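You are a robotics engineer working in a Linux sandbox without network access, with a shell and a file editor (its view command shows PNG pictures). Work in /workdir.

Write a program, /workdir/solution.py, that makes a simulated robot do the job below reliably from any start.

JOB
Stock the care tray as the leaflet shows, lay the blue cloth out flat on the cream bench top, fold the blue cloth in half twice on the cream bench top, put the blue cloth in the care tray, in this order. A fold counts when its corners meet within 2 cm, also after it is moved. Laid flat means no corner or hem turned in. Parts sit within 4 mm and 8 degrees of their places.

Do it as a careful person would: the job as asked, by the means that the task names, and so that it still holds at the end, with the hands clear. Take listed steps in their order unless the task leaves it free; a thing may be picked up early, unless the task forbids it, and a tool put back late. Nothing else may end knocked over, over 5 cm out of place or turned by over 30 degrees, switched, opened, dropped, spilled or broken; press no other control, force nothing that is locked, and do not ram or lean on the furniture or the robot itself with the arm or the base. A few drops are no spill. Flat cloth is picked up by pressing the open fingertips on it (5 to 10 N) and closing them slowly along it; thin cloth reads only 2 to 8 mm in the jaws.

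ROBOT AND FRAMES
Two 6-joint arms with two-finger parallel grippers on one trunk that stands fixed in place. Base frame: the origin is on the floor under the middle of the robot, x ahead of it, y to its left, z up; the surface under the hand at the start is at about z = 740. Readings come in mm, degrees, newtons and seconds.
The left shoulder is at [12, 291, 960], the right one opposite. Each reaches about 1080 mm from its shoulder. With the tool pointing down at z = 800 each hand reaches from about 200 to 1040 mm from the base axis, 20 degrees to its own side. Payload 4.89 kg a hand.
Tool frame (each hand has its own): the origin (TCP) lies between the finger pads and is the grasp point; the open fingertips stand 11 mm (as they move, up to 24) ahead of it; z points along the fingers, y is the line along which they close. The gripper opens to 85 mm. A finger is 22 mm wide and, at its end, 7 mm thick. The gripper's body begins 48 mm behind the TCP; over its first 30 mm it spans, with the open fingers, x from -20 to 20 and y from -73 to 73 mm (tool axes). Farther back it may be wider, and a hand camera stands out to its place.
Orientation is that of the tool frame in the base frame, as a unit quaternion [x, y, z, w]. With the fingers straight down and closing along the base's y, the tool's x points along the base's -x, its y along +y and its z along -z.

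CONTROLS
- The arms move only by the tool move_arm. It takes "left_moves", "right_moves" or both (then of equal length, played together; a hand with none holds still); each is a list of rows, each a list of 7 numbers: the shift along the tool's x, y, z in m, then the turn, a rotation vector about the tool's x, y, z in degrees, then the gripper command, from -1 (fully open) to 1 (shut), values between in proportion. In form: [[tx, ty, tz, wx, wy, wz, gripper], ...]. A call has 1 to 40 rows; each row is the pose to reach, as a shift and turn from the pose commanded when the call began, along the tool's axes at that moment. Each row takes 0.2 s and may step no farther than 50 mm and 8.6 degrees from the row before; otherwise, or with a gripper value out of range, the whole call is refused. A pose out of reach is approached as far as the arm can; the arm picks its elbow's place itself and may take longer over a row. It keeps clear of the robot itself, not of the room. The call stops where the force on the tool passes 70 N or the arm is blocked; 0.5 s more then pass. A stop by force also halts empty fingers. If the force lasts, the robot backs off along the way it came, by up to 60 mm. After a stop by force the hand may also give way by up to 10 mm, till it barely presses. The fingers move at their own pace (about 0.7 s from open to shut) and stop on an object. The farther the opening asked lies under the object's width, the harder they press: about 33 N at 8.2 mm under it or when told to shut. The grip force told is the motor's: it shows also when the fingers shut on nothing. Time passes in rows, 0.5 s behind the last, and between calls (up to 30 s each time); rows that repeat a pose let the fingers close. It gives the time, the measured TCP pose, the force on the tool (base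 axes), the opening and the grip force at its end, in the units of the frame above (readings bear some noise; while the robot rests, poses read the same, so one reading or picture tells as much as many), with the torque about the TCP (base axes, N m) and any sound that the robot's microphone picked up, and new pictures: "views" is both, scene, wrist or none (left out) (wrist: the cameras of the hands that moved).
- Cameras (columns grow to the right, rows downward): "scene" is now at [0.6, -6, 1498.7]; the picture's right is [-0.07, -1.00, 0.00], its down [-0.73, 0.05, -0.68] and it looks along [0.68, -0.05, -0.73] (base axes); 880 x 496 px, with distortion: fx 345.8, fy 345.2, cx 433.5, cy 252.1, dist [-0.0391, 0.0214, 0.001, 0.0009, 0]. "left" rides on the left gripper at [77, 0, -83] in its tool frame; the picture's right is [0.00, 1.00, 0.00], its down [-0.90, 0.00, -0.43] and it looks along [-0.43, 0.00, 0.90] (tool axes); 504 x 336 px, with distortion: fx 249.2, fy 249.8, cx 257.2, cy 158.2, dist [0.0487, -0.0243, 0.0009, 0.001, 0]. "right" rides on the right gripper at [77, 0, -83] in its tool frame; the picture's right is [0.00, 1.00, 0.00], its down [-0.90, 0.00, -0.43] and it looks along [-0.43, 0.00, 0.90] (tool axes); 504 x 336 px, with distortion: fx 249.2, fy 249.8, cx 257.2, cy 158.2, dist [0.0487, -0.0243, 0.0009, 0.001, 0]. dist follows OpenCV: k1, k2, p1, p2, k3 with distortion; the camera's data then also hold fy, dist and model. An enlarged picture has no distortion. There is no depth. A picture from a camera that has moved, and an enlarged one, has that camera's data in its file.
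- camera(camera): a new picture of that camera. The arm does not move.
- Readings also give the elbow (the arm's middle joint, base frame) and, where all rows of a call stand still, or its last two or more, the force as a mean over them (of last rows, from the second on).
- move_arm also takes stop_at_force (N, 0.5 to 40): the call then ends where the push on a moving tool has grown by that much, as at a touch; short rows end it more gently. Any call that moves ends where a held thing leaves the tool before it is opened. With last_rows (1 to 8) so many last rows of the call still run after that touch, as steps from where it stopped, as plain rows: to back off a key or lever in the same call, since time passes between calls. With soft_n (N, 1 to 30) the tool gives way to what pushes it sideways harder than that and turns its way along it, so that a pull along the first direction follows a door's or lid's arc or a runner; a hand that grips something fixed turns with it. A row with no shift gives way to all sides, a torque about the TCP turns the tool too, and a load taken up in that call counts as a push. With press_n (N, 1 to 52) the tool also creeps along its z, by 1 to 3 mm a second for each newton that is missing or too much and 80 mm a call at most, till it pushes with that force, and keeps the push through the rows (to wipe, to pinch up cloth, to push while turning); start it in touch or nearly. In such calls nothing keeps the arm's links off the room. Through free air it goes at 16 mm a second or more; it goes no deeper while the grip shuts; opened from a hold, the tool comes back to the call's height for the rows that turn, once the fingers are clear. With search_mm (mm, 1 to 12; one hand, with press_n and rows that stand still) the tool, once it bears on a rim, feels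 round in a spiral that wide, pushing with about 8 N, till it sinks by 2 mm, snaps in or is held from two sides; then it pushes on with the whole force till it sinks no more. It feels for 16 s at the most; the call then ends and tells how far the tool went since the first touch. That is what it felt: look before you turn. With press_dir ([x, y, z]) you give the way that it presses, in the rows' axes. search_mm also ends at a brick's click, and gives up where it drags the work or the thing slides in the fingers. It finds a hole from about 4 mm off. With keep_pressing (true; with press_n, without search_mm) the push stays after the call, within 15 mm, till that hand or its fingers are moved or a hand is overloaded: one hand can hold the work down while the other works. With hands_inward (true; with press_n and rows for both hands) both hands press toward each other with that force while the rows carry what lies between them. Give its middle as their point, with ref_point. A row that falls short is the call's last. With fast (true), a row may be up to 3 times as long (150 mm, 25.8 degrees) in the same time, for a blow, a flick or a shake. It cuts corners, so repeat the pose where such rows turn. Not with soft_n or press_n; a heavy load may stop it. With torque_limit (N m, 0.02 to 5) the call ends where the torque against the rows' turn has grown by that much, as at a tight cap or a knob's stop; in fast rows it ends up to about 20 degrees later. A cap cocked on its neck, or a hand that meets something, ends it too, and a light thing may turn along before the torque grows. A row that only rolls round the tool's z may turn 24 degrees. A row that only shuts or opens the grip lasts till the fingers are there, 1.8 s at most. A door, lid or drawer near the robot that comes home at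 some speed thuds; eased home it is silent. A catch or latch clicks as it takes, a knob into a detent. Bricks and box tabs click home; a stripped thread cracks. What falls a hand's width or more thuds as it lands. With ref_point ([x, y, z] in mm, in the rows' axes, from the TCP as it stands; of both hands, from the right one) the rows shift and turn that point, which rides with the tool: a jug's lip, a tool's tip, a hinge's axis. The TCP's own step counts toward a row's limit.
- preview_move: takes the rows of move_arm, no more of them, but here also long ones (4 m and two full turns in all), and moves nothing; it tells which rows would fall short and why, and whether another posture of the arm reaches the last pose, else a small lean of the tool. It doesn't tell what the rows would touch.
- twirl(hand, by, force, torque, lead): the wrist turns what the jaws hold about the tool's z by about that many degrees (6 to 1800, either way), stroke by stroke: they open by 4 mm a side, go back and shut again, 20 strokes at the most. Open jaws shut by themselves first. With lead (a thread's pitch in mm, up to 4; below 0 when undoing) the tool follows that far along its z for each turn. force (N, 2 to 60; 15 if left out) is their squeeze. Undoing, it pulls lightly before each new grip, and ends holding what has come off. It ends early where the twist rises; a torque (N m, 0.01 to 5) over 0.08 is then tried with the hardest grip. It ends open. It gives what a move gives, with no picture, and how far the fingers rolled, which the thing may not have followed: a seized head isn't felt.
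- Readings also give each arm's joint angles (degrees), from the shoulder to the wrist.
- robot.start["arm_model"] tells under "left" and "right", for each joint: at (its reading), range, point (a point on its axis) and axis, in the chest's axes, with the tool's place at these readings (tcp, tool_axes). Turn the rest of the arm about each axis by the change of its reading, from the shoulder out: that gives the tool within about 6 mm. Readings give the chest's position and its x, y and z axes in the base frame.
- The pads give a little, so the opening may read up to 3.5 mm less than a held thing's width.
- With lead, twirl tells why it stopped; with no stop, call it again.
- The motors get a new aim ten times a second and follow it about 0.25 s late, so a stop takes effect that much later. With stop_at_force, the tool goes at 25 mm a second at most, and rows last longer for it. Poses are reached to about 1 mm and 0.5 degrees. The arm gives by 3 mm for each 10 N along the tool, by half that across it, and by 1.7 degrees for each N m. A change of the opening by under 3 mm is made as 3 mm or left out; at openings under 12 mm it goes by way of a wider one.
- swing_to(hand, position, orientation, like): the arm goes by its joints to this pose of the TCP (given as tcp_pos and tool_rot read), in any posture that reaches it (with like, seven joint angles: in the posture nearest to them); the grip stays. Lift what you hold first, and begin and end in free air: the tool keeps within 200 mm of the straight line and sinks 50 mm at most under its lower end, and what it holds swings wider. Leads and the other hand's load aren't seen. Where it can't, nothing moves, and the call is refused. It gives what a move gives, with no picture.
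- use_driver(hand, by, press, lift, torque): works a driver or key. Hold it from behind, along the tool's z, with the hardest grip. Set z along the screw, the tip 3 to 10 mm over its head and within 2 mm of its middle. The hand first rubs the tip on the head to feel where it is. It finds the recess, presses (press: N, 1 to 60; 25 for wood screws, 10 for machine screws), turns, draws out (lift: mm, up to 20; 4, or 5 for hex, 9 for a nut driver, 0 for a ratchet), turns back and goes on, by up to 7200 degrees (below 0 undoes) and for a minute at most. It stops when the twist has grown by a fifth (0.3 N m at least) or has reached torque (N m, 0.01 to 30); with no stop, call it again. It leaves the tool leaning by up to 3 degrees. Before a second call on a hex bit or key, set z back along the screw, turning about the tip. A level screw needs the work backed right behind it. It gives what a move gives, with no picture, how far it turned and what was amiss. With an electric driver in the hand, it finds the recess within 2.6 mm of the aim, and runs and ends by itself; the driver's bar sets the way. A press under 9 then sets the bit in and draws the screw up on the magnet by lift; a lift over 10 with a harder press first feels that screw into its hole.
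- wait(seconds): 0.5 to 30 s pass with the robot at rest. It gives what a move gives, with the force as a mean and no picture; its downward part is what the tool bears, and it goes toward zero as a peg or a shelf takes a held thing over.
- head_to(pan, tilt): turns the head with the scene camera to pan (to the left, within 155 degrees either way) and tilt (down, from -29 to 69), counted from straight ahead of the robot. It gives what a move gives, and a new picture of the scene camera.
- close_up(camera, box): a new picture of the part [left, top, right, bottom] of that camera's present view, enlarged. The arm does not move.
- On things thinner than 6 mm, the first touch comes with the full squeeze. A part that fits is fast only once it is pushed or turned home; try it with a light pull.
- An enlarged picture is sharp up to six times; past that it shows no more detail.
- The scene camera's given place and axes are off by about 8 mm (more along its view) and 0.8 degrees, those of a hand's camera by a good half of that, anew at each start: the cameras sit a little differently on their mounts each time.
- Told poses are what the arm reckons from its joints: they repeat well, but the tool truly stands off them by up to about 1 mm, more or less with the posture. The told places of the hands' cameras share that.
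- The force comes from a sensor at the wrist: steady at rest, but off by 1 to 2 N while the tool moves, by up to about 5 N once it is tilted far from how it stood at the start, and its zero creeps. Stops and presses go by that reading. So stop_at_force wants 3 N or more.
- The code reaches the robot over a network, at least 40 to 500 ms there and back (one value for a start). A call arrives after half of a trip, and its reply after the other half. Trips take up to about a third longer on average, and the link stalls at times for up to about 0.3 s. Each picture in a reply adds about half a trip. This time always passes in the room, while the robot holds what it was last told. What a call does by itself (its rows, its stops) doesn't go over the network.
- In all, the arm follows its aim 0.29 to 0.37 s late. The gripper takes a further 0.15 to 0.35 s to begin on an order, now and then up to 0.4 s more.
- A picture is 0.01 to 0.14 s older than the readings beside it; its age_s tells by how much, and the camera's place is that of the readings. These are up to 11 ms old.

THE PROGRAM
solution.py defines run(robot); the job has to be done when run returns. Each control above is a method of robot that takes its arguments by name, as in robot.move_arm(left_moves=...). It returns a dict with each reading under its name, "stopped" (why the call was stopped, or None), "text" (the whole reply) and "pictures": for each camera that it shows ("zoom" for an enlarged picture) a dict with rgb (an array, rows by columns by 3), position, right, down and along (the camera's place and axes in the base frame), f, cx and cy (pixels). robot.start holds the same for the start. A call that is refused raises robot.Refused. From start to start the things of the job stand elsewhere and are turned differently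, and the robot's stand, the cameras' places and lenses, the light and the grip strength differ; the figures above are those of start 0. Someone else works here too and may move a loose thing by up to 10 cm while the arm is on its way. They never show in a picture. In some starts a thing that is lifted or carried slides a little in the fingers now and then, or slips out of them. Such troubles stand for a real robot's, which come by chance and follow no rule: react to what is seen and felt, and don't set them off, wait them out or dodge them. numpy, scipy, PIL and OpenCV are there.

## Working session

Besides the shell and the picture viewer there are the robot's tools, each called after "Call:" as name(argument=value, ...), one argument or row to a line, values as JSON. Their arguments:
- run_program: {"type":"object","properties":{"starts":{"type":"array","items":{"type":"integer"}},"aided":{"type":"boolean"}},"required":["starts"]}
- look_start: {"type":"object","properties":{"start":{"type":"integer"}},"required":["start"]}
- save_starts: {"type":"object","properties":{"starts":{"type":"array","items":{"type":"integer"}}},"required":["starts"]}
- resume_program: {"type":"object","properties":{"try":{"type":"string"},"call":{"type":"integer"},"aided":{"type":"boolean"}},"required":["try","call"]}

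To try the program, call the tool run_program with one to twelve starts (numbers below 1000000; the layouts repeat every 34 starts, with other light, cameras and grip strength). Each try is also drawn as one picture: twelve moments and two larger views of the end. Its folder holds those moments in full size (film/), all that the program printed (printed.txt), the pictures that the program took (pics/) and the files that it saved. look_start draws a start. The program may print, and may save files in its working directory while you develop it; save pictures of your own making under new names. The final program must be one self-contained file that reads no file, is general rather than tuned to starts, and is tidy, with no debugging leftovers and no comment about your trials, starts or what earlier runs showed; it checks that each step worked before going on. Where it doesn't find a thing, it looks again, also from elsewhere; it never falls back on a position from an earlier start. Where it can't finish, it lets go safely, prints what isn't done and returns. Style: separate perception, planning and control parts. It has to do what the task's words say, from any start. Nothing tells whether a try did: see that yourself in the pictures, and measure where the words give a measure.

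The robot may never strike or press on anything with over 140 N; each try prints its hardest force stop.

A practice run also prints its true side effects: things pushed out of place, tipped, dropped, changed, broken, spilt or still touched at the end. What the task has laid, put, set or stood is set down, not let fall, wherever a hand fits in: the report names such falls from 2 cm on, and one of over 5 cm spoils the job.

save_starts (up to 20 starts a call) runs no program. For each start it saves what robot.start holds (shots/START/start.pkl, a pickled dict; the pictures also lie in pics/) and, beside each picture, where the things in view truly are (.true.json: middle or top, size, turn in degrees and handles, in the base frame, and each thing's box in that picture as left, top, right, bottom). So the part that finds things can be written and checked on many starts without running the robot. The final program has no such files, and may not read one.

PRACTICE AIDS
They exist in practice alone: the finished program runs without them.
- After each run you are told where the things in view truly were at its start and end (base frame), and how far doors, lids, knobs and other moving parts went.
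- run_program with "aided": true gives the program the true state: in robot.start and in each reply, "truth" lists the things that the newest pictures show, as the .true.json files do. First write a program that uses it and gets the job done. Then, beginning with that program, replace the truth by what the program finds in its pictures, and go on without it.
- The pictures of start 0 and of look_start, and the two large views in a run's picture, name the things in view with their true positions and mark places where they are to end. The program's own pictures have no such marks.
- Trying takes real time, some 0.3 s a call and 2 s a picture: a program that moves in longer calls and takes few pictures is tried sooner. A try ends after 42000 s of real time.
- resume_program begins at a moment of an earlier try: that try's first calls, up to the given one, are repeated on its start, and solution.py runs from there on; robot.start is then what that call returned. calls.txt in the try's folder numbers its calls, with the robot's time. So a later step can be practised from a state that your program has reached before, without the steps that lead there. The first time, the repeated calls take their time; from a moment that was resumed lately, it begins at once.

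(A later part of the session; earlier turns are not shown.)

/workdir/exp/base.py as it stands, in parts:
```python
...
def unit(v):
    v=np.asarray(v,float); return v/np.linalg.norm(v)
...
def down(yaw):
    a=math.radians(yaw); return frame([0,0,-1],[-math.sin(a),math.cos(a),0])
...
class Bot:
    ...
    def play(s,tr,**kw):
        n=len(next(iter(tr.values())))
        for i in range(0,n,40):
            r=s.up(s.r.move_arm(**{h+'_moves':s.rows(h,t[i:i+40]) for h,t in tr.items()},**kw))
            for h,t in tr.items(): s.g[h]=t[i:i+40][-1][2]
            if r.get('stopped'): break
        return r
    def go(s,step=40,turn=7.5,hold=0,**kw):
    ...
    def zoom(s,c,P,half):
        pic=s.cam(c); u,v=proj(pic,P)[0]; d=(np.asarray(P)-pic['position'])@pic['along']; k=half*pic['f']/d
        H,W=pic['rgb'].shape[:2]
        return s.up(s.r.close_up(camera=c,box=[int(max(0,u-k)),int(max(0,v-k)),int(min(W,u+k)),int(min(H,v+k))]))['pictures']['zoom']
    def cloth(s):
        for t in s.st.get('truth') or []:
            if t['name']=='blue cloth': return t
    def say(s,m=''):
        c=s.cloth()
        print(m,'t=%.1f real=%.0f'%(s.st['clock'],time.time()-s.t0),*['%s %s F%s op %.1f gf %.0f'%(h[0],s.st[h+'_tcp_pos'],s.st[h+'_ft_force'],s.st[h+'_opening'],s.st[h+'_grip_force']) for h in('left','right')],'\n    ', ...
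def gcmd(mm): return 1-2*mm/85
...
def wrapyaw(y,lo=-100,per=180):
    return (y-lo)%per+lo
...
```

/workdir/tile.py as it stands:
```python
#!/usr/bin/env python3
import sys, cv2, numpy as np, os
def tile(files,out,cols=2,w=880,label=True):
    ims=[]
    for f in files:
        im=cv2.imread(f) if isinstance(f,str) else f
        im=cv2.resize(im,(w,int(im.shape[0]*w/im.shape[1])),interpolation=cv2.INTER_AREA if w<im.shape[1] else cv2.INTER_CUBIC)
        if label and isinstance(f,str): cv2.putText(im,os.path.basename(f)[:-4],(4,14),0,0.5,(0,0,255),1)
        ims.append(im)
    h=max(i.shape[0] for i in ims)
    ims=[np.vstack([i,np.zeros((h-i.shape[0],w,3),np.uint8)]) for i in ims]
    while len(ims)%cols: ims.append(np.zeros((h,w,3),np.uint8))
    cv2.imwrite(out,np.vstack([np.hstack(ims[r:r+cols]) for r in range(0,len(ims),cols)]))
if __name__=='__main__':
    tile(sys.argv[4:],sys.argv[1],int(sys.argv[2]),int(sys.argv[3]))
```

View /workdir/v/a.png

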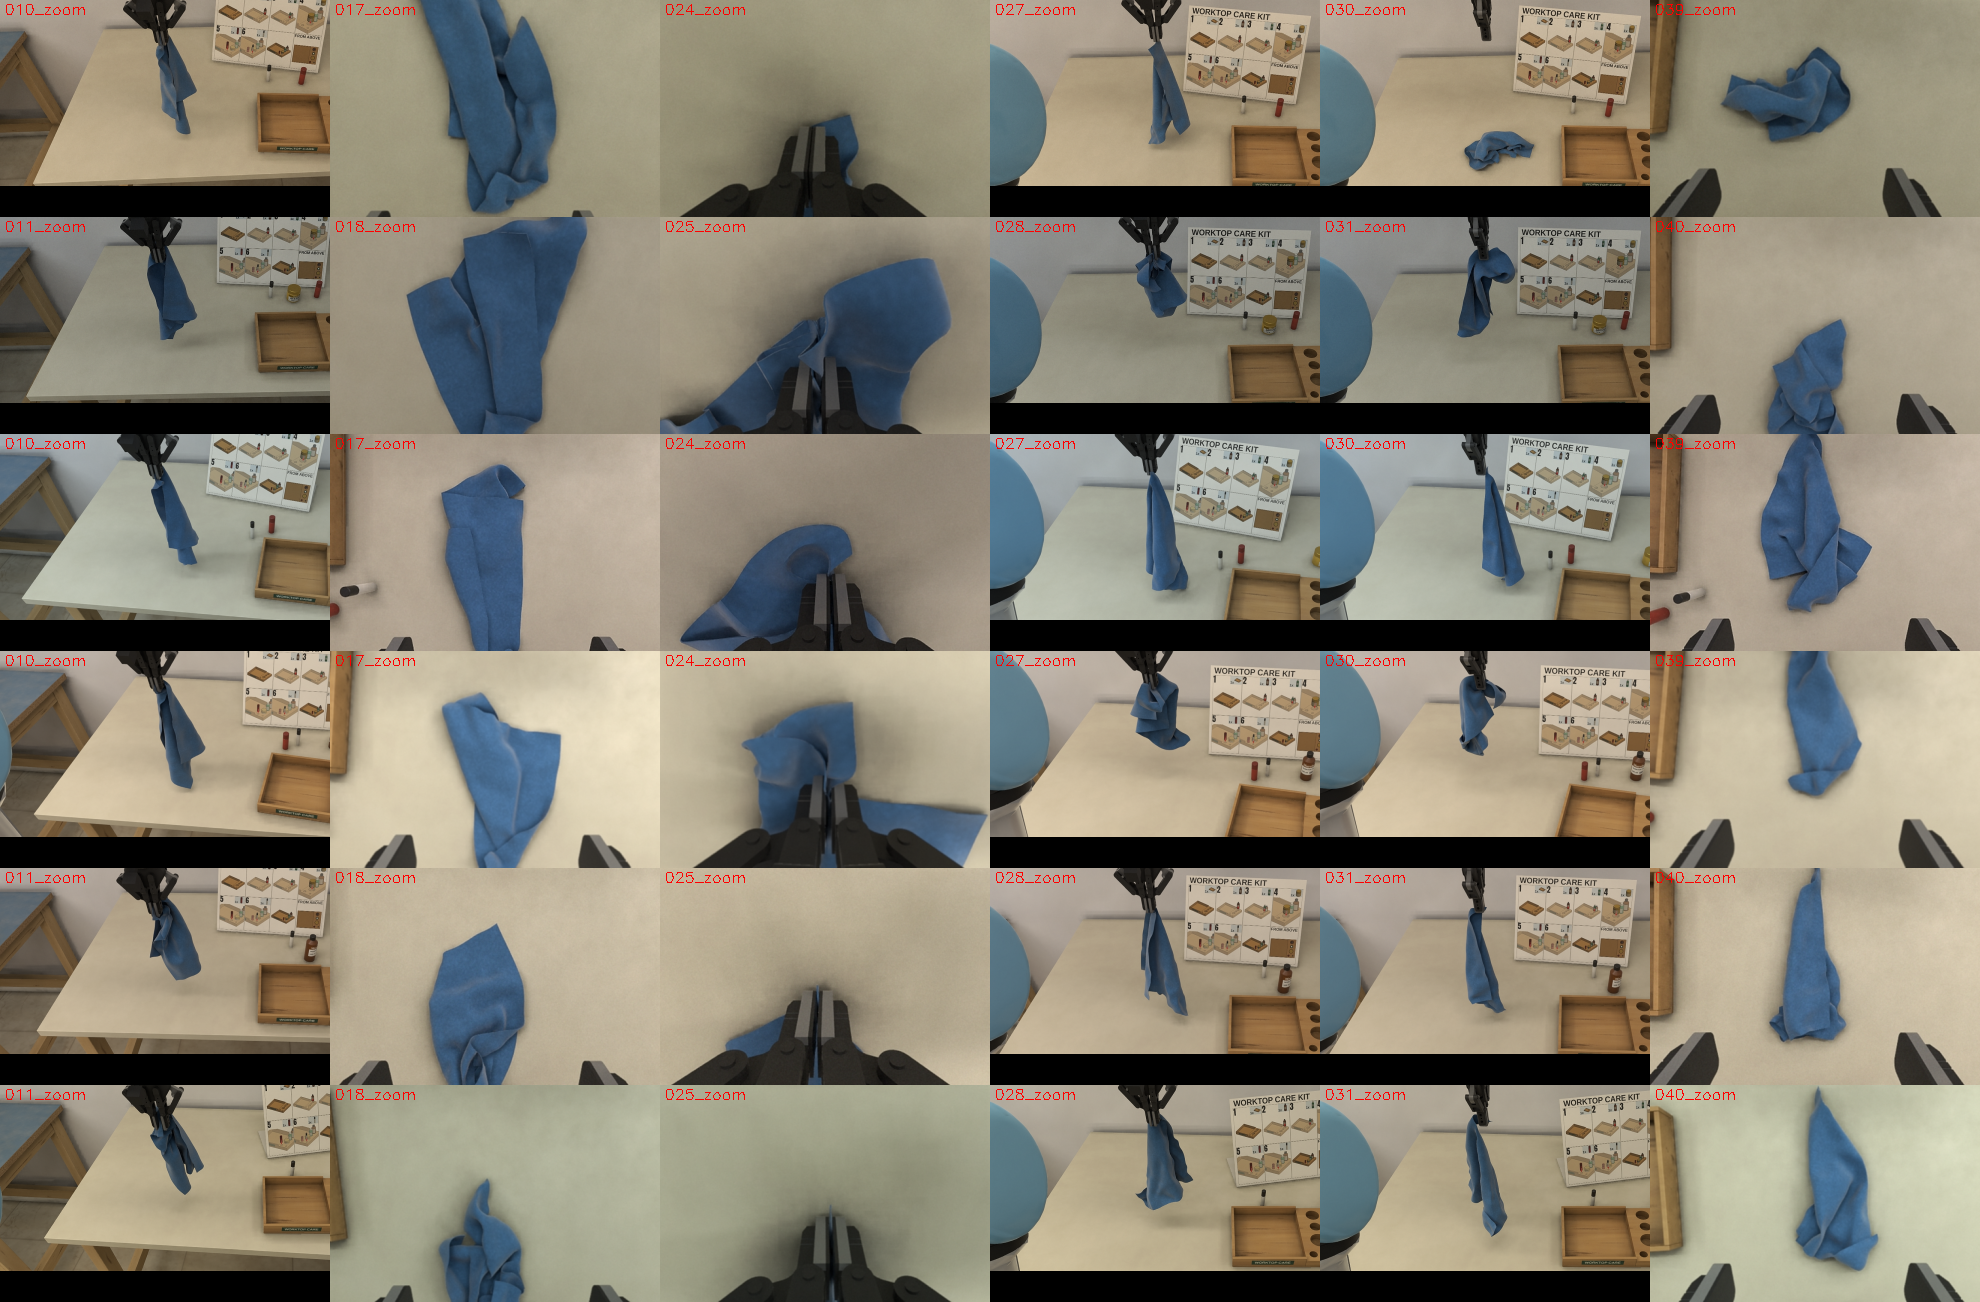

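```bash
cd /workdir; cat > exp/kin.py <<'E'
UP=np.array([0,0,1.0])
BASE={'left':np.array([60,420,960.]),'right':np.array([60,-420,960.])}
SIDE={'left':-1.0,'right':1.0}
def arm_points(h,p,R):
    W=np.asarray(p,float)-242*R[:,2]; d=W-BASE[h]; rho=math.hypot(d[0],d[1])
    a=math.atan2(d[1],d[0])-math.asin(SIDE[h]*134/max(rho,135))
    r=np.array([math.cos(a),math.sin(a),0]); n=np.array([-r[1],r[0],0])
    a5=unit(np.cross(R[:,2],n)); W2=W-100*a5; e=W2-BASE[h]
    return 817-math.hypot(e@r,e[2]),r,n,a5,W,W2
def margin(h,p,R): return arm_points(h,p,R)[0]
def lean(h,p,yaw,need=25,free=True,top=60):
    R0=down(yaw); r=unit((np.asarray(p)-BASE[h])*[1,1,0])
    ax=np.cross(r,UP)
    if not free: ax=R0[:,1]*np.sign(R0[:,1]@ax)
    for t in range(0,top+1,2):
        R=Rot.from_rotvec(ax*math.radians(t)).as_matrix()@R0
        if margin(h,p,R)>need: break
    return R
def yaw_of(R): return math.degrees(math.atan2(-R[0,1],R[1,1]))
def ang(v): return math.degrees(math.atan2(v[1],v[0]))
def dirv(a): return np.array([math.cos(math.radians(a)),math.sin(math.radians(a)),0])
LOG=open('log.txt','w')
def log(*a): print(*a,file=LOG,flush=True)
import builtins
def print(*a,**k): builtins.print(*a,**{'file':LOG,'flush':True})
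def follow(b,way,step=30,turn=7.5,hold=0,**kw):
    """way: {hand:[(p,yaw),...]} same length"""
    hs=list(way); cur={h:(b.p(h),b.R(h)) for h in hs}; tr={h:[] for h in hs}
    for i in range(len(way[hs[0]])):
        nxt={h:(np.asarray(way[h][i][0],float),lean(h,way[h][i][0],way[h][i][1]) if np.ndim(way[h][i][1])==0 else way[h][i][1]) for h in hs}
        rv={h:Rot.from_matrix(cur[h][1].T@nxt[h][1]).as_rotvec() for h in hs}
        n=max(1,*[math.ceil(max(np.linalg.norm(nxt[h][0]-cur[h][0])/step,np.degrees(np.linalg.norm(rv[h]))/turn)) for h in hs])
        for h in hs:
            for t in np.arange(1,n+1)/n:
                tr[h].append((cur[h][0]+(nxt[h][0]-cur[h][0])*t,cur[h][1]@Rot.from_rotvec(rv[h]*t).as_matrix(),b.g[h]))
        cur=nxt
    for h in hs: tr[h]+=[tr[h][-1]]*hold
    r=b.play(tr,**kw)
    for h in hs:
        e=np.linalg.norm(b.p(h)-cur[h][0])
        if e>4: log('   short',h,round(e,1))
    return r
def grip(b,hs,g,n=1,**kw):
    return b.play({h:[(b.p(h),b.R(h),b.g[h]+(g-b.g[h])*(i+1)/n if i<n-1 else g) for i in range(n)] for h in hs},**kw)
def pinch_pose(h,p,yaw):
    R=lean(h,[p[0],p[1],765],yaw,free=False,top=34,need=20)
    s=np.sign(R[2,0]) if abs(R[2,0])>0.02 else 0
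    low=24*R[:,2]-11*s*R[:,0]
    mid=20*R[:,2]-4*s*R[:,0]
    return np.array([p[0]-mid[0],p[1]-mid[1],740-low[2]]),R
def pinch2(b,pts,w=45,force=6,n=3):
    P={h:pinch_pose(h,p,yaw) for h,(p,yaw) in pts.items()}
    for h in P: b.g[h]=gcmd(w)
    follow(b,{h:[(P[h][0]+[0,0,60],P[h][1])] for h in P},step=45)
    follow(b,{h:[(P[h][0]+[0,0,1],P[h][1])] for h in P},step=20)
    b.play({h:[(b.p(h),b.R(h),g) for g in [b.g[h]]*3+[b.g[h]+(1-b.g[h])*(i+1)/n for i in range(n-1)]+[1.0,1.0,1.0]] for h in P},press_n=force)
def look(b,h,c,H=400,half=230):
    c=np.array([c[0],c[1],740.]); az=ang(c-BASE[h])
    for t in range(10,50,2):
        R=down(az)@Rot.from_euler('y',-t,degrees=True).as_matrix()
        ax=R@np.array([-0.43,0,0.9]); sight=R@unit([-0.55,0,0.835])
        p=c-sight*H-R@[77,0,-83]
        if margin(h,p,R)>20: break
    b.g[h]=-1; follow(b,{h:[(p,R)]},step=45)
    return b.zoom(h,c,half)
def corners(b): return np.array(b.cloth()['own_corners'])
def lay2(b,endR,ridge,D,hang,yR,yL,top=14,z=772):
    u=dirv(ridge); back=dirv(ridge-90); endR=np.array([endR[0],endR[1],0.])
    way={'right':[],'left':[]}
    for s,hh in [(hang+55,hang+top+24),(hang+20,hang+14),(hang*0.6,hang*0.53+24),(40,z-740+12),(0,z-740)]:
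        way['right'].append((endR+back*s+UP*(740+hh),yR+ridge)); way['left'].append((endR+u*D+back*s+UP*(740+hh),yL+ridge))
    return way
E
cat > exp/e3.py <<'E'
L=300
def run(robot):
    b=Bot(robot); b.say()
    T=[t for t in b.st['truth'] if t['name']=='care tray'][0]
    bench=[t for t in b.st['truth'] if t['name']=='cream bench top'][0]['top']
    front=bench[0]-390; tl=T['centre'][1]+165
    cl=b.cloth(); C=corners(b); c=C[0]; d=unit((np.array(cl['centre'])-c)*[1,1,0])
    b.go(right=([400,-400,1000],))
    pinch2(b,{'left':(c+d*20,wrapyaw(ang(d),-90))},w=50); b.say('pinched')
    tip=np.array([front+70,tl+90,0])
    follow(b,{'left':[(b.p('left')+[0,0,150],yaw_of(b.R('left'))),(tip+[0,0,1200],0)]},step=40,hold=4); b.say('hang')
    b.zoom('scene',tip+[0,0,980],260)
    C=corners(b); k=int(np.argmin(C[:,2])); hang=b.p('left')[2]-C[k,2]; off=(C[k]-b.p('left'))*[1,1,0]
    log('lowest',k,hang)
    u=dirv(50); s=tip-off-u*30
    follow(b,{'left':[(s+[0,0,740+hang+10],0),(s+u*40+[0,0,740+hang-15],0),(s+u*230+[0,0,740+hang-170],0)]},step=25,hold=1); b.say('trail')
    C=corners(b); A=C[k]
    look(b,'right',A,H=250,half=110)
    d=unit((b.p('left')-A)*[1,1,0]); yr=wrapyaw(ang(d),-45)
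    pinch2(b,{'right':(A+d*20,yr)},w=50); b.say('pinched A')
    b.zoom('right',A,60)
    D=hang-24-20-15
    way=lay2(b,[front+60,tl+60],100,D,260,yr-50,-50)
    first={h:[way[h][0]] for h in way}
    follow(b,{'right':[(b.p('right')+[0,0,120],yr)],'left':[(b.p('left')+[0,0,10],0)]},step=35)
    follow(b,first,step=35,hold=3); b.say('ridge')
    b.zoom('scene',(b.p('left')+b.p('right'))/2-[0,0,120],260)
    follow(b,{h:way[h][1:] for h in way},step=25); b.say('laid')
    grip(b,['left'],gcmd(40)); b.go(left=(b.p('left')+[0,0,80],))
    look(b,'left',[front+210,tl+230]); b.say('released')
    C=corners(b); a=b.p('right')
    cand=[(k+1)%4,(k+3)%4]; j=max(cand,key=lambda i:(C[i]-a)@dirv(10))
    Dp=C[j]; e=unit((a-Dp)*[1,1,0]); e2=unit((C[(k+2)%4]-Dp)*[1,1,0]); sgn=np.sign(np.cross(e,e2)[2]); d=dirv(ang(e)+45*sgn)
    yl=wrapyaw(ang(d),-120); rid0=ang(-e)
    pinch2(b,{'left':(Dp+d*20,yl)},w=50); b.say('pinched D')
    b.zoom('left',Dp,60)
    D=L-34
    way=lay2(b,[front+60,tl+60],100,D,285,yr-50,wrapyaw(yl-rid0+100,-90)-100)
    follow(b,{h:[(b.p(h)+[0,0,200],yaw_of(b.R(h)))] for h in way},step=35)
    follow(b,{h:[way[h][0]] for h in way},step=35,hold=3); b.say('ridge')
    b.zoom('scene',(b.p('left')+b.p('right'))/2-[0,0,140],260)
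    follow(b,{h:way[h][1:] for h in way},step=25); b.say('laid')
    grip(b,['left','right'],gcmd(40)); b.go(left=(b.p('left')+[0,0,80],),right=(b.p('right')+[0,0,80],))
    b.go(right=([450,-300,1000],down(0)))
    look(b,'left',[front+210,tl+210]); b.say('released')
E
cat exp/base.py exp/kin.py exp/e3.py > solution.py; python3 - <<'E'
exec(open('/workdir/exp/base.py').read()); exec(open('/workdir/exp/kin.py').read().split('LOG=')[0])
print(arm_points('left',[552.6,92.9,1040.7],down(0)))
print(arm_points('right',[485.9,-345.4,1033.8],down(0)))
print(margin('left',[871.3,283.6,1120.6],down(4)), margin('left',[858,224.5,1121.7],down(10)))
R=down(0)@Rot.from_euler('y',-20,degrees=True).as_matrix(); print(R[:,2])
E
```

```text
(241.984486204091, array([ 0.9367492 , -0.35000134,  0.        ]), array([0.35000134, 0.9367492 , 0.        ]), array([ 0.9367492 , -0.35000134,  0.        ]), array([ 552.6,   92.9, 1282.7]), array([ 458.92508027,  127.90013448, 1282.7       ]))
(373.7050664250873, array([ 0.98997754, -0.14122488,  0.        ]), array([0.14122488, 0.98997754, 0.        ]), array([ 0.98997754, -0.14122488,  0.        ]), array([ 485.9, -345.4, 1275.8]), array([ 386.90224579, -331.27751224, 1275.8       ]))
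-0.6817471165519464 -0.26522441164775046
[ 0.34202014  0.         -0.93969262]
```

```bash
cd /workdir; sed -i 's/for t in range(10,50,2):/for t in range(-10,50,2):/; s/unit(\[-0.55,0,0.835\])/unit([-0.29,0,0.957])/; s/def look(b,h,c,H=400,half=230)/def look(b,h,c,H=470,half=260)/' exp/kin.py; cat exp/base.py exp/kin.py exp/e3.py > solution.py
```

```text
(no output)
```

Call:
run_program(
  starts=[0,1,6,12,14,26],
  aided=true,
)

```text
start 0: the program ran to its end; ended at 78 s after 42 calls; force stops 0; side effects: none; picture: runs/006_start0/film.png
truly, at the start (base frame, mm): care tray middle [657.0, -250.0, 760.0], turned -94.0 degrees; worktop oil bottle middle [721.0, -503.0, 793.0], turned 64.0 degrees; wood soap bottle middle [525.0, -538.0, 789.0], turned -122.0 degrees; beeswax jar middle [616.0, -499.0, 766.0], turned 174.0 degrees; touch-up stick middle [866.0, -277.0, 775.0], turned 145.0 degrees; touch-up pen middle [886.0, -156.0, 776.0], turned -83.0 degrees; blue cloth middle [673.0, 76.0, 758.0], its own corners [[610.0, 171.0, 741.0], [649.0, 75.0, 741.0], [789.0, 17.0, 741.0], [631.0, 72.0, 782.0]], 20% lying open; cream bench top top [880.0, -100.0, 740.0], turned -90.0 degrees; care tray top [661.0, -204.0, 746.0], turned -94.0 degrees
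truly, at the end (base frame, mm): care tray middle [657.0, -250.0, 760.0], turned -94.0 degrees; worktop oil bottle middle [721.0, -503.0, 793.0], turned 64.0 degrees; wood soap bottle middle [525.0, -538.0, 789.0], turned -122.0 degrees; beeswax jar middle [616.0, -499.0, 766.0], turned 174.0 degrees; touch-up stick middle [866.0, -277.0, 775.0], turned 145.0 degrees; touch-up pen middle [886.0, -156.0, 776.0], turned -83.0 degrees; blue cloth middle [613.0, 120.0, 743.0], its own corners [[739.0, 264.0, 741.0], [734.0, -26.0, 741.0], [611.0, 10.0, 757.0], [518.0, 258.0, 757.0]], 74% lying open; cream bench top top [880.0, -100.0, 740.0], turned -90.0 degrees; care tray top [661.0, -204.0, 746.0], turned -94.0 degrees

start 1: the program ran to its end; ended at 88 s after 42 calls; force stops 0; side effects: none; picture: runs/006_start1/film.png
truly, at the start (base frame, mm): care tray middle [660.0, -220.0, 760.0], turned -90.0 degrees; worktop oil bottle middle [703.0, -525.0, 793.0], turned -90.0 degrees; wood soap bottle middle [539.0, -427.0, 789.0], turned -2.0 degrees; beeswax jar middle [886.0, -215.0, 766.0], turned -69.0 degrees; touch-up stick middle [895.0, -307.0, 775.0], turned -139.0 degrees; touch-up pen middle [897.0, -132.0, 776.0], turned -73.0 degrees; blue cloth middle [661.0, 143.0, 757.0], its own corners [[657.0, 269.0, 741.0], [666.0, 164.0, 740.0], [752.0, 32.0, 741.0], [601.0, 159.0, 741.0]], 26% lying open; cream bench top top [880.0, -50.0, 740.0], turned -90.0 degrees; care tray top [660.0, -174.0, 746.0], turned -90.0 degrees
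truly, at the end (base frame, mm): care tray middle [660.0, -220.0, 760.0], turned -90.0 degrees; worktop oil bottle middle [703.0, -525.0, 793.0], turned -90.0 degrees; wood soap bottle middle [539.0, -427.0, 789.0], turned -2.0 degrees; beeswax jar middle [886.0, -215.0, 766.0], turned -69.0 degrees; touch-up stick middle [895.0, -307.0, 775.0], turned -139.0 degrees; touch-up pen middle [897.0, -132.0, 776.0], turned -73.0 degrees; blue cloth middle [623.0, 154.0, 745.0], its own corners [[695.0, 293.0, 741.0], [720.0, 40.0, 741.0], [558.0, 8.0, 757.0], [504.0, 248.0, 765.0]], 75% lying open; cream bench top top [880.0, -50.0, 740.0], turned -90.0 degrees; care tray top [660.0, -174.0, 746.0], turned -90.0 degrees

start 6: the program ran to its end; ended at 92 s after 42 calls; force stops 0; side effects: none; picture: runs/006_start6/film.png
truly, at the start (base frame, mm): care tray middle [684.0, -160.0, 760.0], turned -91.0 degrees; worktop oil bottle middle [868.0, -189.0, 793.0], turned -43.0 degrees; wood soap bottle middle [795.0, -368.0, 789.0], turned -171.0 degrees; beeswax jar middle [632.0, -370.0, 766.0], turned -156.0 degrees; touch-up stick middle [781.0, -466.0, 775.0], turned -48.0 degrees; touch-up pen middle [936.0, -128.0, 776.0], turned -121.0 degrees; blue cloth middle [698.0, 180.0, 756.0], its own corners [[686.0, 300.0, 743.0], [708.0, 211.0, 741.0], [780.0, 75.0, 741.0], [709.0, 238.0, 779.0]], 24% lying open; cream bench top top [930.0, 0.0, 740.0], turned -90.0 degrees; care tray top [684.0, -114.0, 746.0], turned -91.0 degrees
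truly, at the end (base frame, mm): care tray middle [684.0, -160.0, 760.0], turned -91.0 degrees; worktop oil bottle middle [868.0, -189.0, 793.0], turned -43.0 degrees; wood soap bottle middle [795.0, -368.0, 789.0], turned -171.0 degrees; beeswax jar middle [632.0, -370.0, 766.0], turned -156.0 degrees; touch-up pen middle [936.0, -128.0, 776.0], turned -121.0 degrees; blue cloth middle [610.0, 230.0, 748.0], its own corners [[694.0, 291.0, 741.0], [559.0, 335.0, 773.0], [615.0, 67.0, 749.0], [624.0, 272.0, 743.0]], 32% lying open; cream bench top top [930.0, 0.0, 740.0], turned -90.0 degrees; care tray top [684.0, -114.0, 746.0], turned -91.0 degrees

start 12: the program ran to its end; ended at 86 s after 42 calls; force stops 0; side effects: none; picture: runs/006_start12/film.png
truly, at the start (base frame, mm): care tray middle [716.0, -210.0, 760.0], turned -100.0 degrees; worktop oil bottle middle [566.0, -492.0, 793.0], turned 49.0 degrees; wood soap bottle middle [714.0, -458.0, 789.0], turned -42.0 degrees; beeswax jar middle [818.0, -490.0, 766.0], turned 66.0 degrees; touch-up stick middle [884.0, -255.0, 775.0], turned 49.0 degrees; touch-up pen middle [889.0, -192.0, 776.0], turned -90.0 degrees; blue cloth middle [691.0, 133.0, 760.0], its own corners [[640.0, 230.0, 745.0], [685.0, 139.0, 741.0], [811.0, 82.0, 741.0], [640.0, 160.0, 781.0]], 19% lying open; cream bench top top [930.0, -50.0, 740.0], turned -90.0 degrees; care tray top [724.0, -165.0, 746.0], turned -100.0 degrees
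truly, at the end (base frame, mm): care tray middle [716.0, -210.0, 760.0], turned -100.0 degrees; worktop oil bottle middle [566.0, -492.0, 793.0], turned 49.0 degrees; wood soap bottle middle [714.0, -458.0, 789.0], turned -42.0 degrees; beeswax jar middle [818.0, -490.0, 766.0], turned 66.0 degrees; touch-up stick middle [884.0, -255.0, 775.0], turned 49.0 degrees; touch-up pen middle [889.0, -192.0, 776.0], turned -90.0 degrees; blue cloth middle [684.0, 155.0, 742.0], its own corners [[797.0, 328.0, 741.0], [843.0, 43.0, 749.0], [616.0, 6.0, 750.0], [571.0, 266.0, 752.0]], 85% lying open; cream bench top top [930.0, -50.0, 740.0], turned -90.0 degrees; care tray top [724.0, -165.0, 746.0], turned -100.0 degrees

start 14: the program ran to its end; ended at 96 s after 42 calls; force stops 0; side effects: none; picture: runs/006_start14/film.png
truly, at the start (base frame, mm): care tray middle [663.0, -263.0, 760.0], turned -96.0 degrees; worktop oil bottle middle [871.0, -542.0, 793.0], turned 33.0 degrees; wood soap bottle middle [858.0, -295.0, 789.0], turned -65.0 degrees; beeswax jar middle [879.0, -377.0, 766.0], turned -159.0 degrees; touch-up stick middle [883.0, -167.0, 775.0], turned 80.0 degrees; touch-up pen middle [844.0, -133.0, 776.0], turned -64.0 degrees; blue cloth middle [760.0, 69.0, 760.0], its own corners [[729.0, 179.0, 741.0], [771.0, 80.0, 741.0], [855.0, -23.0, 741.0], [703.0, 84.0, 775.0]], 20% lying open; cream bench top top [880.0, -100.0, 740.0], turned -90.0 degrees; care tray top [667.0, -218.0, 746.0], turned -96.0 degrees
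truly, at the end (base frame, mm): care tray middle [663.0, -263.0, 760.0], turned -96.0 degrees; wood soap bottle middle [858.0, -295.0, 789.0], turned -65.0 degrees; beeswax jar middle [879.0, -377.0, 766.0], turned -159.0 degrees; touch-up stick middle [883.0, -167.0, 775.0], turned 80.0 degrees; touch-up pen middle [844.0, -133.0, 776.0], turned -64.0 degrees; blue cloth middle [628.0, 244.0, 755.0], its own corners [[721.0, 338.0, 741.0], [772.0, 221.0, 741.0], [661.0, 208.0, 753.0], [469.0, 237.0, 741.0]], 35% lying open; cream bench top top [880.0, -100.0, 740.0], turned -90.0 degrees; care tray top [667.0, -218.0, 746.0], turned -96.0 degrees

start 26: the program ran to its end; ended at 77 s after 42 calls; force stops 0; side effects: none; picture: runs/006_start26/film.png
truly, at the start (base frame, mm): care tray middle [655.0, -142.0, 760.0], turned -89.0 degrees; worktop oil bottle middle [637.0, -401.0, 793.0], turned 92.0 degrees; wood soap bottle middle [529.0, -493.0, 789.0], turned -57.0 degrees; beeswax jar middle [710.0, -389.0, 766.0], turned -57.0 degrees; touch-up stick middle [946.0, -110.0, 775.0], turned -5.0 degrees; touch-up pen middle [870.0, -128.0, 776.0], turned -105.0 degrees; blue cloth middle [697.0, 176.0, 758.0], its own corners [[627.0, 281.0, 741.0], [682.0, 180.0, 741.0], [822.0, 132.0, 741.0], [633.0, 143.0, 741.0]], 26% lying open; cream bench top top [880.0, 0.0, 740.0], turned -90.0 degrees; care tray top [654.0, -96.0, 746.0], turned -89.0 degrees
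truly, at the end (base frame, mm): care tray middle [655.0, -142.0, 760.0], turned -89.0 degrees; worktop oil bottle middle [637.0, -401.0, 793.0], turned 92.0 degrees; wood soap bottle middle [529.0, -493.0, 789.0], turned -57.0 degrees; beeswax jar middle [710.0, -389.0, 766.0], turned -57.0 degrees; touch-up stick middle [946.0, -110.0, 775.0], turned -5.0 degrees; touch-up pen middle [870.0, -128.0, 776.0], turned -105.0 degrees; blue cloth middle [692.0, 139.0, 749.0], its own corners [[843.0, 97.0, 741.0], [731.0, 126.0, 748.0], [551.0, 56.0, 751.0], [715.0, 271.0, 741.0]], 42% lying open; cream bench top top [880.0, 0.0, 740.0], turned -90.0 degrees; care tray top [654.0, -96.0, 746.0], turned -89.0 degrees
```

```bash
cd /workdir; ./tile.py v/a.png 8 250 $(for s in 0 1 6 12 14 26; do ls runs/006_start$s/pics/*_zoom.png; done); cat runs/006_start0/log.txt
```

```text
 t=0.0 real=0 l [552.6, 92.9, 1040.7] F[0.0, 0.0, 0.0] op 85.2 gf 0 r [485.9, -345.4, 1033.8] F[0.0, 0.0, 0.0] op 85.2 gf 0 
     ([[610.0, 171.0, 741.0], [649.0, 75.0, 741.0], [789.0, 17.0, 741.0], [631.0, 72.0, 782.0]], 0.2, 790.0)
pinched t=8.8 real=37 l [622.5, 154.4, 766.2] F[1.6, 1.1, 6.4] op 2.0 gf 32 r [399.9, -399.5, 999.4] F[0.5, 0.2, 0.1] op 85.2 gf 0 
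     ([[618.0, 161.0, 752.0], [650.0, 73.0, 740.0], [789.0, 17.0, 741.0], [629.0, 70.0, 778.0]], 0.19, 784.0)
hang t=13.1 real=68 l [558.9, 3.7, 1196.8] F[0.5, 0.2, -0.5] op 2.0 gf 32 r [400.0, -399.4, 999.3] F[0.4, 0.4, 0.1] op 85.2 gf 0 
     ([[552.0, 4.0, 1183.0], [544.0, -4.0, 914.0], [574.0, 42.0, 828.0], [537.0, -19.0, 987.0]], 0.09, 1196.0)
lowest 2 367.79999999999995
trail t=18.1 real=100 l [679.1, 115.2, 937.0] F[-0.2, -0.5, 0.0] op 2.0 gf 33 r [400.0, -399.5, 999.3] F[0.5, 0.5, 0.0] op 85.2 gf 0 
     ([[672.0, 115.0, 923.0], [599.0, 26.0, 742.0], [553.0, -19.0, 742.0], [682.0, 46.0, 743.0]], 0.22, 936.0)
pinched A t=32.1 real=210 l [678.9, 115.2, 937.3] F[-0.1, -0.6, 0.1] op 2.0 gf 33 r [567.8, -3.9, 766.3] F[-0.6, 1.1, 5.8] op 1.6 gf 13 
     ([[672.0, 115.0, 923.0], [607.0, 20.0, 748.0], [569.0, -28.0, 741.0], [684.0, 48.0, 743.0]], 0.21, 936.0)
ridge t=37.6 real=255 l [806.9, 333.1, 1038.2] F[-0.3, -0.8, -0.3] op 2.0 gf 33 r [859.7, 32.1, 1038.1] F[0.0, 1.5, -0.2] op 1.6 gf 13 
     ([[803.0, 328.0, 1024.0], [877.0, 99.0, 989.0], [876.0, 16.0, 943.0], [865.0, 283.0, 840.0]], 0.16, 1037.0)
laid t=42.6 real=300 l [497.1, 278.3, 772.5] F[1.1, -0.9, 1.4] op 2.0 gf 32 r [550.8, -24.9, 771.3] F[0.2, 0.7, 0.1] op 1.6 gf 13 
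     ([[494.0, 273.0, 758.0], [555.0, 48.0, 754.0], [620.0, -38.0, 743.0], [701.0, 236.0, 743.0]], 0.53, 771.0)
released t=48.3 real=334 l [706.5, 142.2, 1110.6] F[0.6, 0.1, -1.3] op 85.2 gf 0 r [551.0, -25.2, 771.3] F[0.2, 0.0, -0.2] op 1.6 gf 13 
     ([[495.0, 286.0, 758.0], [559.0, 43.0, 748.0], [620.0, -44.0, 743.0], [703.0, 233.0, 743.0]], 0.55, 768.0)
pinched D t=56.0 real=368 l [684.4, 227.5, 765.4] F[0.5, -1.5, 6.1] op 9.2 gf 33 r [550.9, -25.0, 771.4] F[0.1, 0.3, 0.0] op 1.6 gf 13 
     ([[492.0, 285.0, 758.0], [561.0, 43.0, 749.0], [621.0, -29.0, 746.0], [693.0, 234.0, 758.0]], 0.52, 768.0)
ridge t=62.4 real=411 l [838.3, 297.3, 1062.7] F[-0.3, -0.5, -0.4] op 9.6 gf 33 r [883.9, 35.1, 1062.9] F[0.0, 1.4, 0.0] op 1.6 gf 13 
     ([[810.0, 262.0, 783.0], [904.0, 8.0, 852.0], [882.0, 54.0, 970.0], [840.0, 308.0, 1055.0]], 0.18, 1055.0)
laid t=67.7 real=443 l [505.1, 234.8, 771.6] F[0.8, 0.0, 0.3] op 9.6 gf 33 r [551.2, -23.7, 771.3] F[0.7, 0.5, 1.0] op 1.6 gf 13 
     ([[739.0, 264.0, 741.0], [734.0, -27.0, 741.0], [612.0, 12.0, 761.0], [507.0, 245.0, 764.0]], 0.72, 764.0)
released t=77.0 real=458 l [704.3, 123.8, 1111.8] F[0.4, 0.0, -1.0] op 84.8 gf 0 r [450.1, -299.0, 1000.5] F[0.2, 0.0, -0.1] op 40.4 gf 0 
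     ([[739.0, 264.0, 741.0], [734.0, -26.0, 741.0], [611.0, 10.0, 757.0], [518.0, 258.0, 757.0]], 0.74, 760.0)
```

View /workdir/v/a.png

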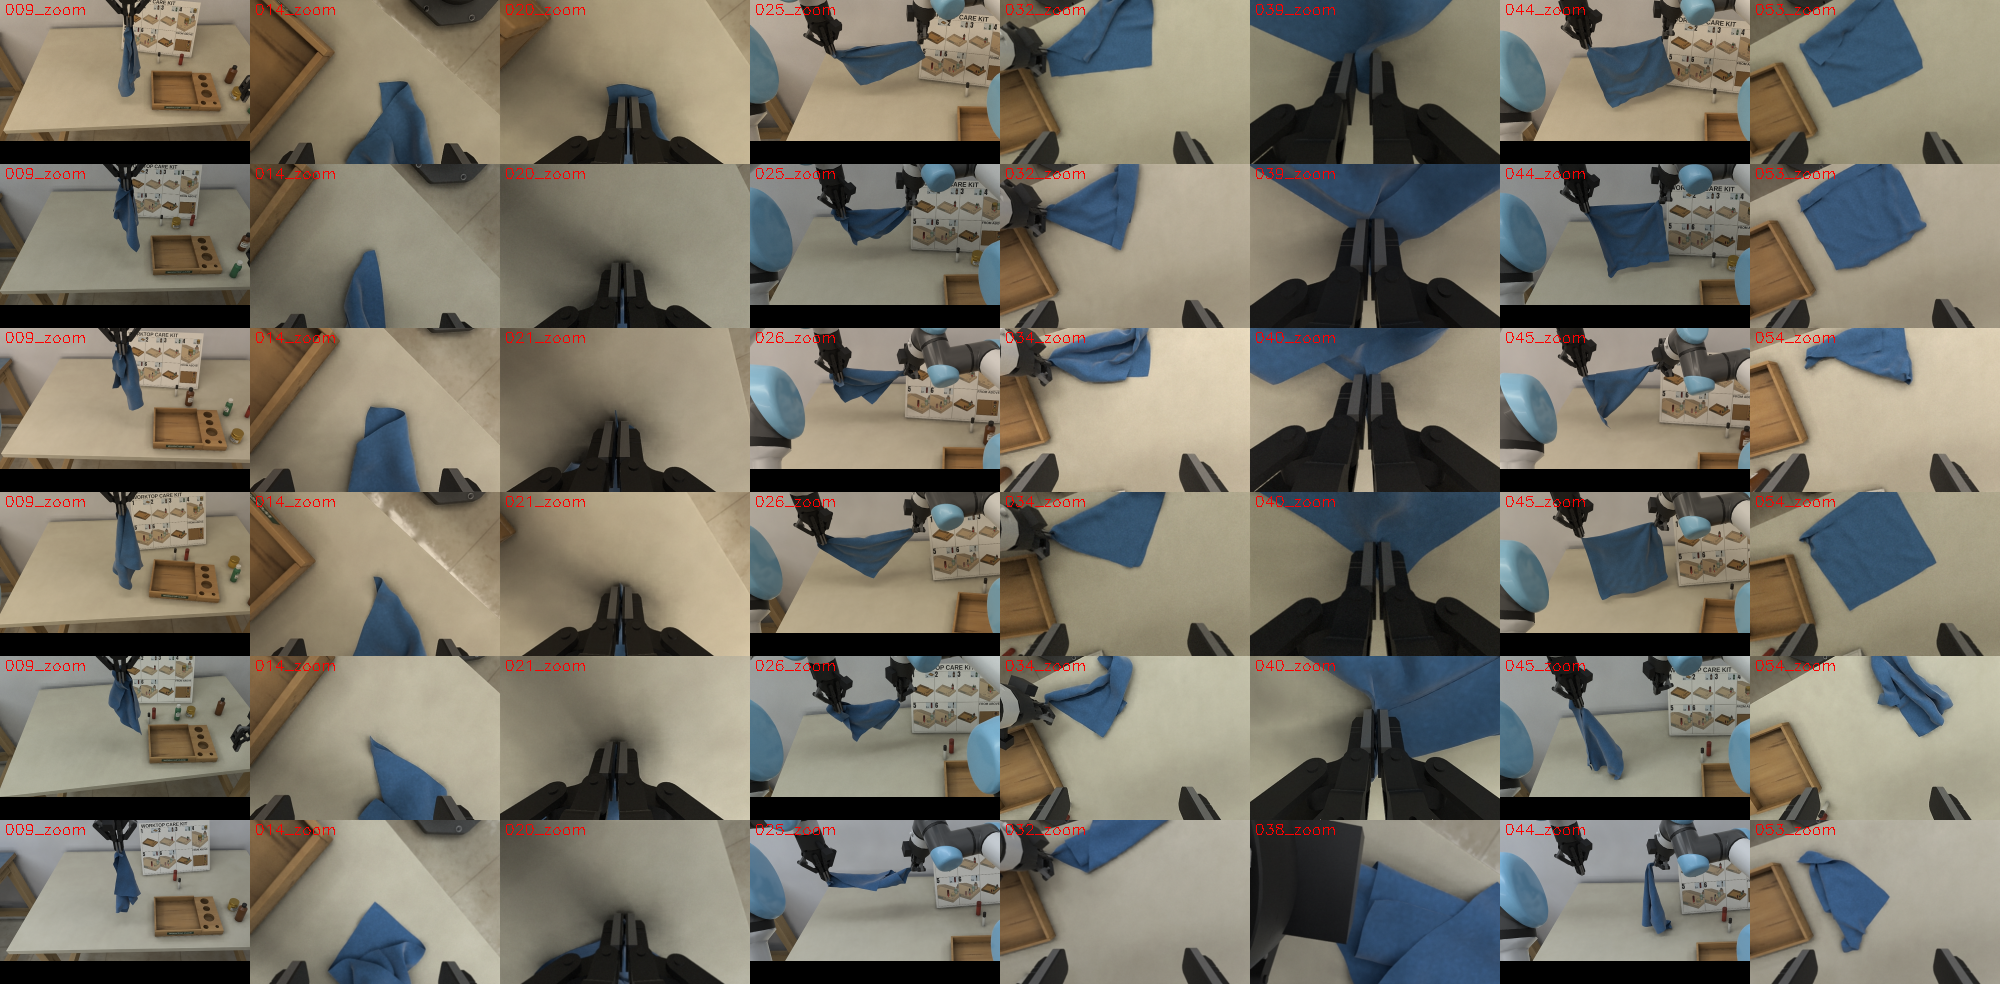

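```bash
cd /workdir; R=runs/006_start; ./tile.py v/a.png 3 660 ${R}1/pics/032_zoom.png ${R}1/pics/044_zoom.png ${R}1/pics/053_zoom.png ${R}12/pics/034_zoom.png ${R}12/pics/045_zoom.png ${R}12/pics/054_zoom.png ${R}6/pics/034_zoom.png ${R}6/pics/045_zoom.png ${R}6/pics/054_zoom.png; for s in 1 6 12 14 26; do echo $s; grep -a -v '^     (' $R$s/log.txt | sed -E 's/F\[[^]]*\]//g; s/\[[^]]*\]//g' | tr '\n' '|' | tr -s ' '; echo; done
```

```text
1
 t=0.0 real=0 l op 85.2 gf 0 r op 85.2 gf 0 |pinched t=14.6 real=68 l op 2.8 gf 4 r op 85.2 gf 0 |hang t=19.3 real=103 l op 2.0 gf 2 r op 85.2 gf 0 |lowest 2 290.0999999999999|trail t=24.4 real=132 l op 2.0 gf 2 r op 85.2 gf 0 |pinched A t=38.8 real=248 l op 2.0 gf 2 r op 2.4 gf 7 |ridge t=44.0 real=299 l op 2.0 gf 2 r op 2.0 gf 7 |laid t=48.6 real=343 l op 2.0 gf 2 r op 2.0 gf 7 |released t=53.9 real=387 l op 85.2 gf 0 r op 2.0 gf 7 |pinched D t=66.0 real=480 l op 1.6 gf 6 r op 2.0 gf 6 |ridge t=71.7 real=521 l op 2.4 gf 6 r op 2.0 gf 7 |laid t=76.9 real=556 l op 2.8 gf 8 r op 2.0 gf 6 | short left 4.3 clock: 80.7|left_tcp_pos: |left_tool_rot: |left_ft_force: |left_torque: |left_opening: 40.0|left_grip_force: 0.1| short right 4.1 clock: 80.7|left_tcp_pos: |left_tool_rot: |left_ft_force: |left_torque: |left_opening: 40.0|left_grip_force: 0.1|released t=87.3 real=583 l op 85.2 gf 0 r op 40.0 gf 0 |
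6
 t=0.0 real=0 l op 85.2 gf 0 r op 85.2 gf 0 |pinched t=15.5 real=83 l op 2.7 gf 14 r op 85.2 gf 0 |hang t=20.4 real=119 l op 2.7 gf 13 r op 85.2 gf 0 |lowest 2 297.0999999999999|trail t=26.2 real=157 l op 2.7 gf 13 r op 85.2 gf 0 |pinched A t=37.8 real=251 l op 2.7 gf 13 r op 2.4 gf 32 |ridge t=43.8 real=317 l op 2.7 gf 13 r op 2.4 gf 33 |laid t=49.1 real=370 l op 2.7 gf 13 r op 2.1 gf 33 |released t=54.9 real=422 l op 85.2 gf 0 r op 2.1 gf 33 |pinched D t=67.7 real=509 l op 2.1 gf 9 r op 2.4 gf 33 |ridge t=74.5 real=562 l op 2.1 gf 9 r op 2.4 gf 32 | short right 4.5|laid t=80.2 real=606 l op 2.1 gf 9 r op 2.4 gf 33 | short left 5.0 clock: 84.3|left_tcp_pos: |left_tool_rot: |left_ft_force: |left_torque: |left_opening: 39.9|left_grip_force: 0.0|le| short right 3.7 clock: 84.3|left_tcp_pos: |left_tool_rot: |left_ft_force: |left_torque: |left_opening: 39.9|left_grip_force: 0.0|le|released t=91.2 real=635 l op 85.2 gf 0 r op 40.5 gf 0 |
12
 t=0.0 real=0 l op 85.1 gf 0 r op 85.1 gf 0 |pinched t=11.0 real=34 l op 1.6 gf 21 r op 85.1 gf 0 |hang t=15.2 real=71 l op 1.6 gf 21 r op 85.1 gf 0 |lowest 2 374.5|trail t=20.4 real=103 l op 1.6 gf 21 r op 85.1 gf 0 |pinched A t=36.6 real=242 l op 1.6 gf 21 r op 2.3 gf 12 |ridge t=42.6 real=305 l op 1.6 gf 20 r op 2.3 gf 11 |laid t=48.0 real=363 l op 1.6 gf 21 r op 2.3 gf 12 |released t=54.1 real=420 l op 84.9 gf 0 r op 2.3 gf 11 |pinched D t=63.0 real=489 l op 1.6 gf 32 r op 2.3 gf 12 |ridge t=69.7 real=548 l op 1.6 gf 32 r op 2.3 gf 11 |laid t=75.5 real=592 l op 1.2 gf 32 r op 2.3 gf 12 |released t=85.2 real=611 l op 84.9 gf 0 r op 40.5 gf 0 |
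14
 t=0.0 real=0 l op 85.1 gf 0 r op 85.1 gf 0 |pinched t=14.1 real=76 l op 2.1 gf 5 r op 85.1 gf 0 |hang t=18.6 real=124 l op 1.6 gf 42 r op 85.1 gf 0 |lowest 2 276.4000000000001|trail t=24.4 real=173 l op 1.6 gf 42 r op 85.1 gf 0 |pinched A t=46.2 real=386 l op 1.6 gf 42 r op 2.3 gf 17 |ridge t=52.0 real=455 l op 1.6 gf 41 r op 2.1 gf 16 |laid t=57.3 real=509 l op 1.6 gf 42 r op 2.1 gf 17 |released t=63.3 real=555 l op 85.1 gf 0 r op 2.1 gf 16 |pinched D t=72.5 real=610 l op 2.1 gf 41 r op 2.1 gf 16 | STOP stopped in row 11 (right hand): the held thing left the tool; the commanded pose is now the measured one| short right 6.5| short left 6.0|ridge t=78.5 real=649 l op 2.1 gf 41 r op 0.0 gf 1 |laid t=84.4 real=682 l op 2.1 gf 41 r op 0.0 gf 0 |released t=94.7 real=699 l op 85.1 gf 0 r op 40.0 gf 0 |
26
 t=0.0 real=0 l op 85.3 gf 0 r op 85.3 gf 0 |pinched t=10.7 real=41 l op 1.5 gf 39 r op 85.3 gf 0 |hang t=15.0 real=70 l op 1.5 gf 39 r op 85.3 gf 0 |lowest 2 364.4000000000001|trail t=20.1 real=103 l op 1.5 gf 39 r op 85.3 gf 0 |pinched A t=30.8 real=197 l op 1.5 gf 39 r op 2.0 gf 29 |ridge t=36.5 real=258 l op 1.5 gf 39 r op 2.0 gf 30 |laid t=41.6 real=312 l op 1.5 gf 39 r op 2.0 gf 30 |released t=47.2 real=351 l op 84.8 gf 0 r op 2.0 gf 30 | short left 109.0| short left 160.5|pinched D t=54.6 real=401 l op 0.0 gf 31 r op 2.0 gf 29 |ridge t=61.0 real=441 l op 0.0 gf 32 r op 2.0 gf 30 |laid t=66.5 real=477 l op 0.0 gf 32 r op 2.0 gf 30 |released t=76.1 real=500 l op 85.3 gf 0 r op 40.0 gf 0 |
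```

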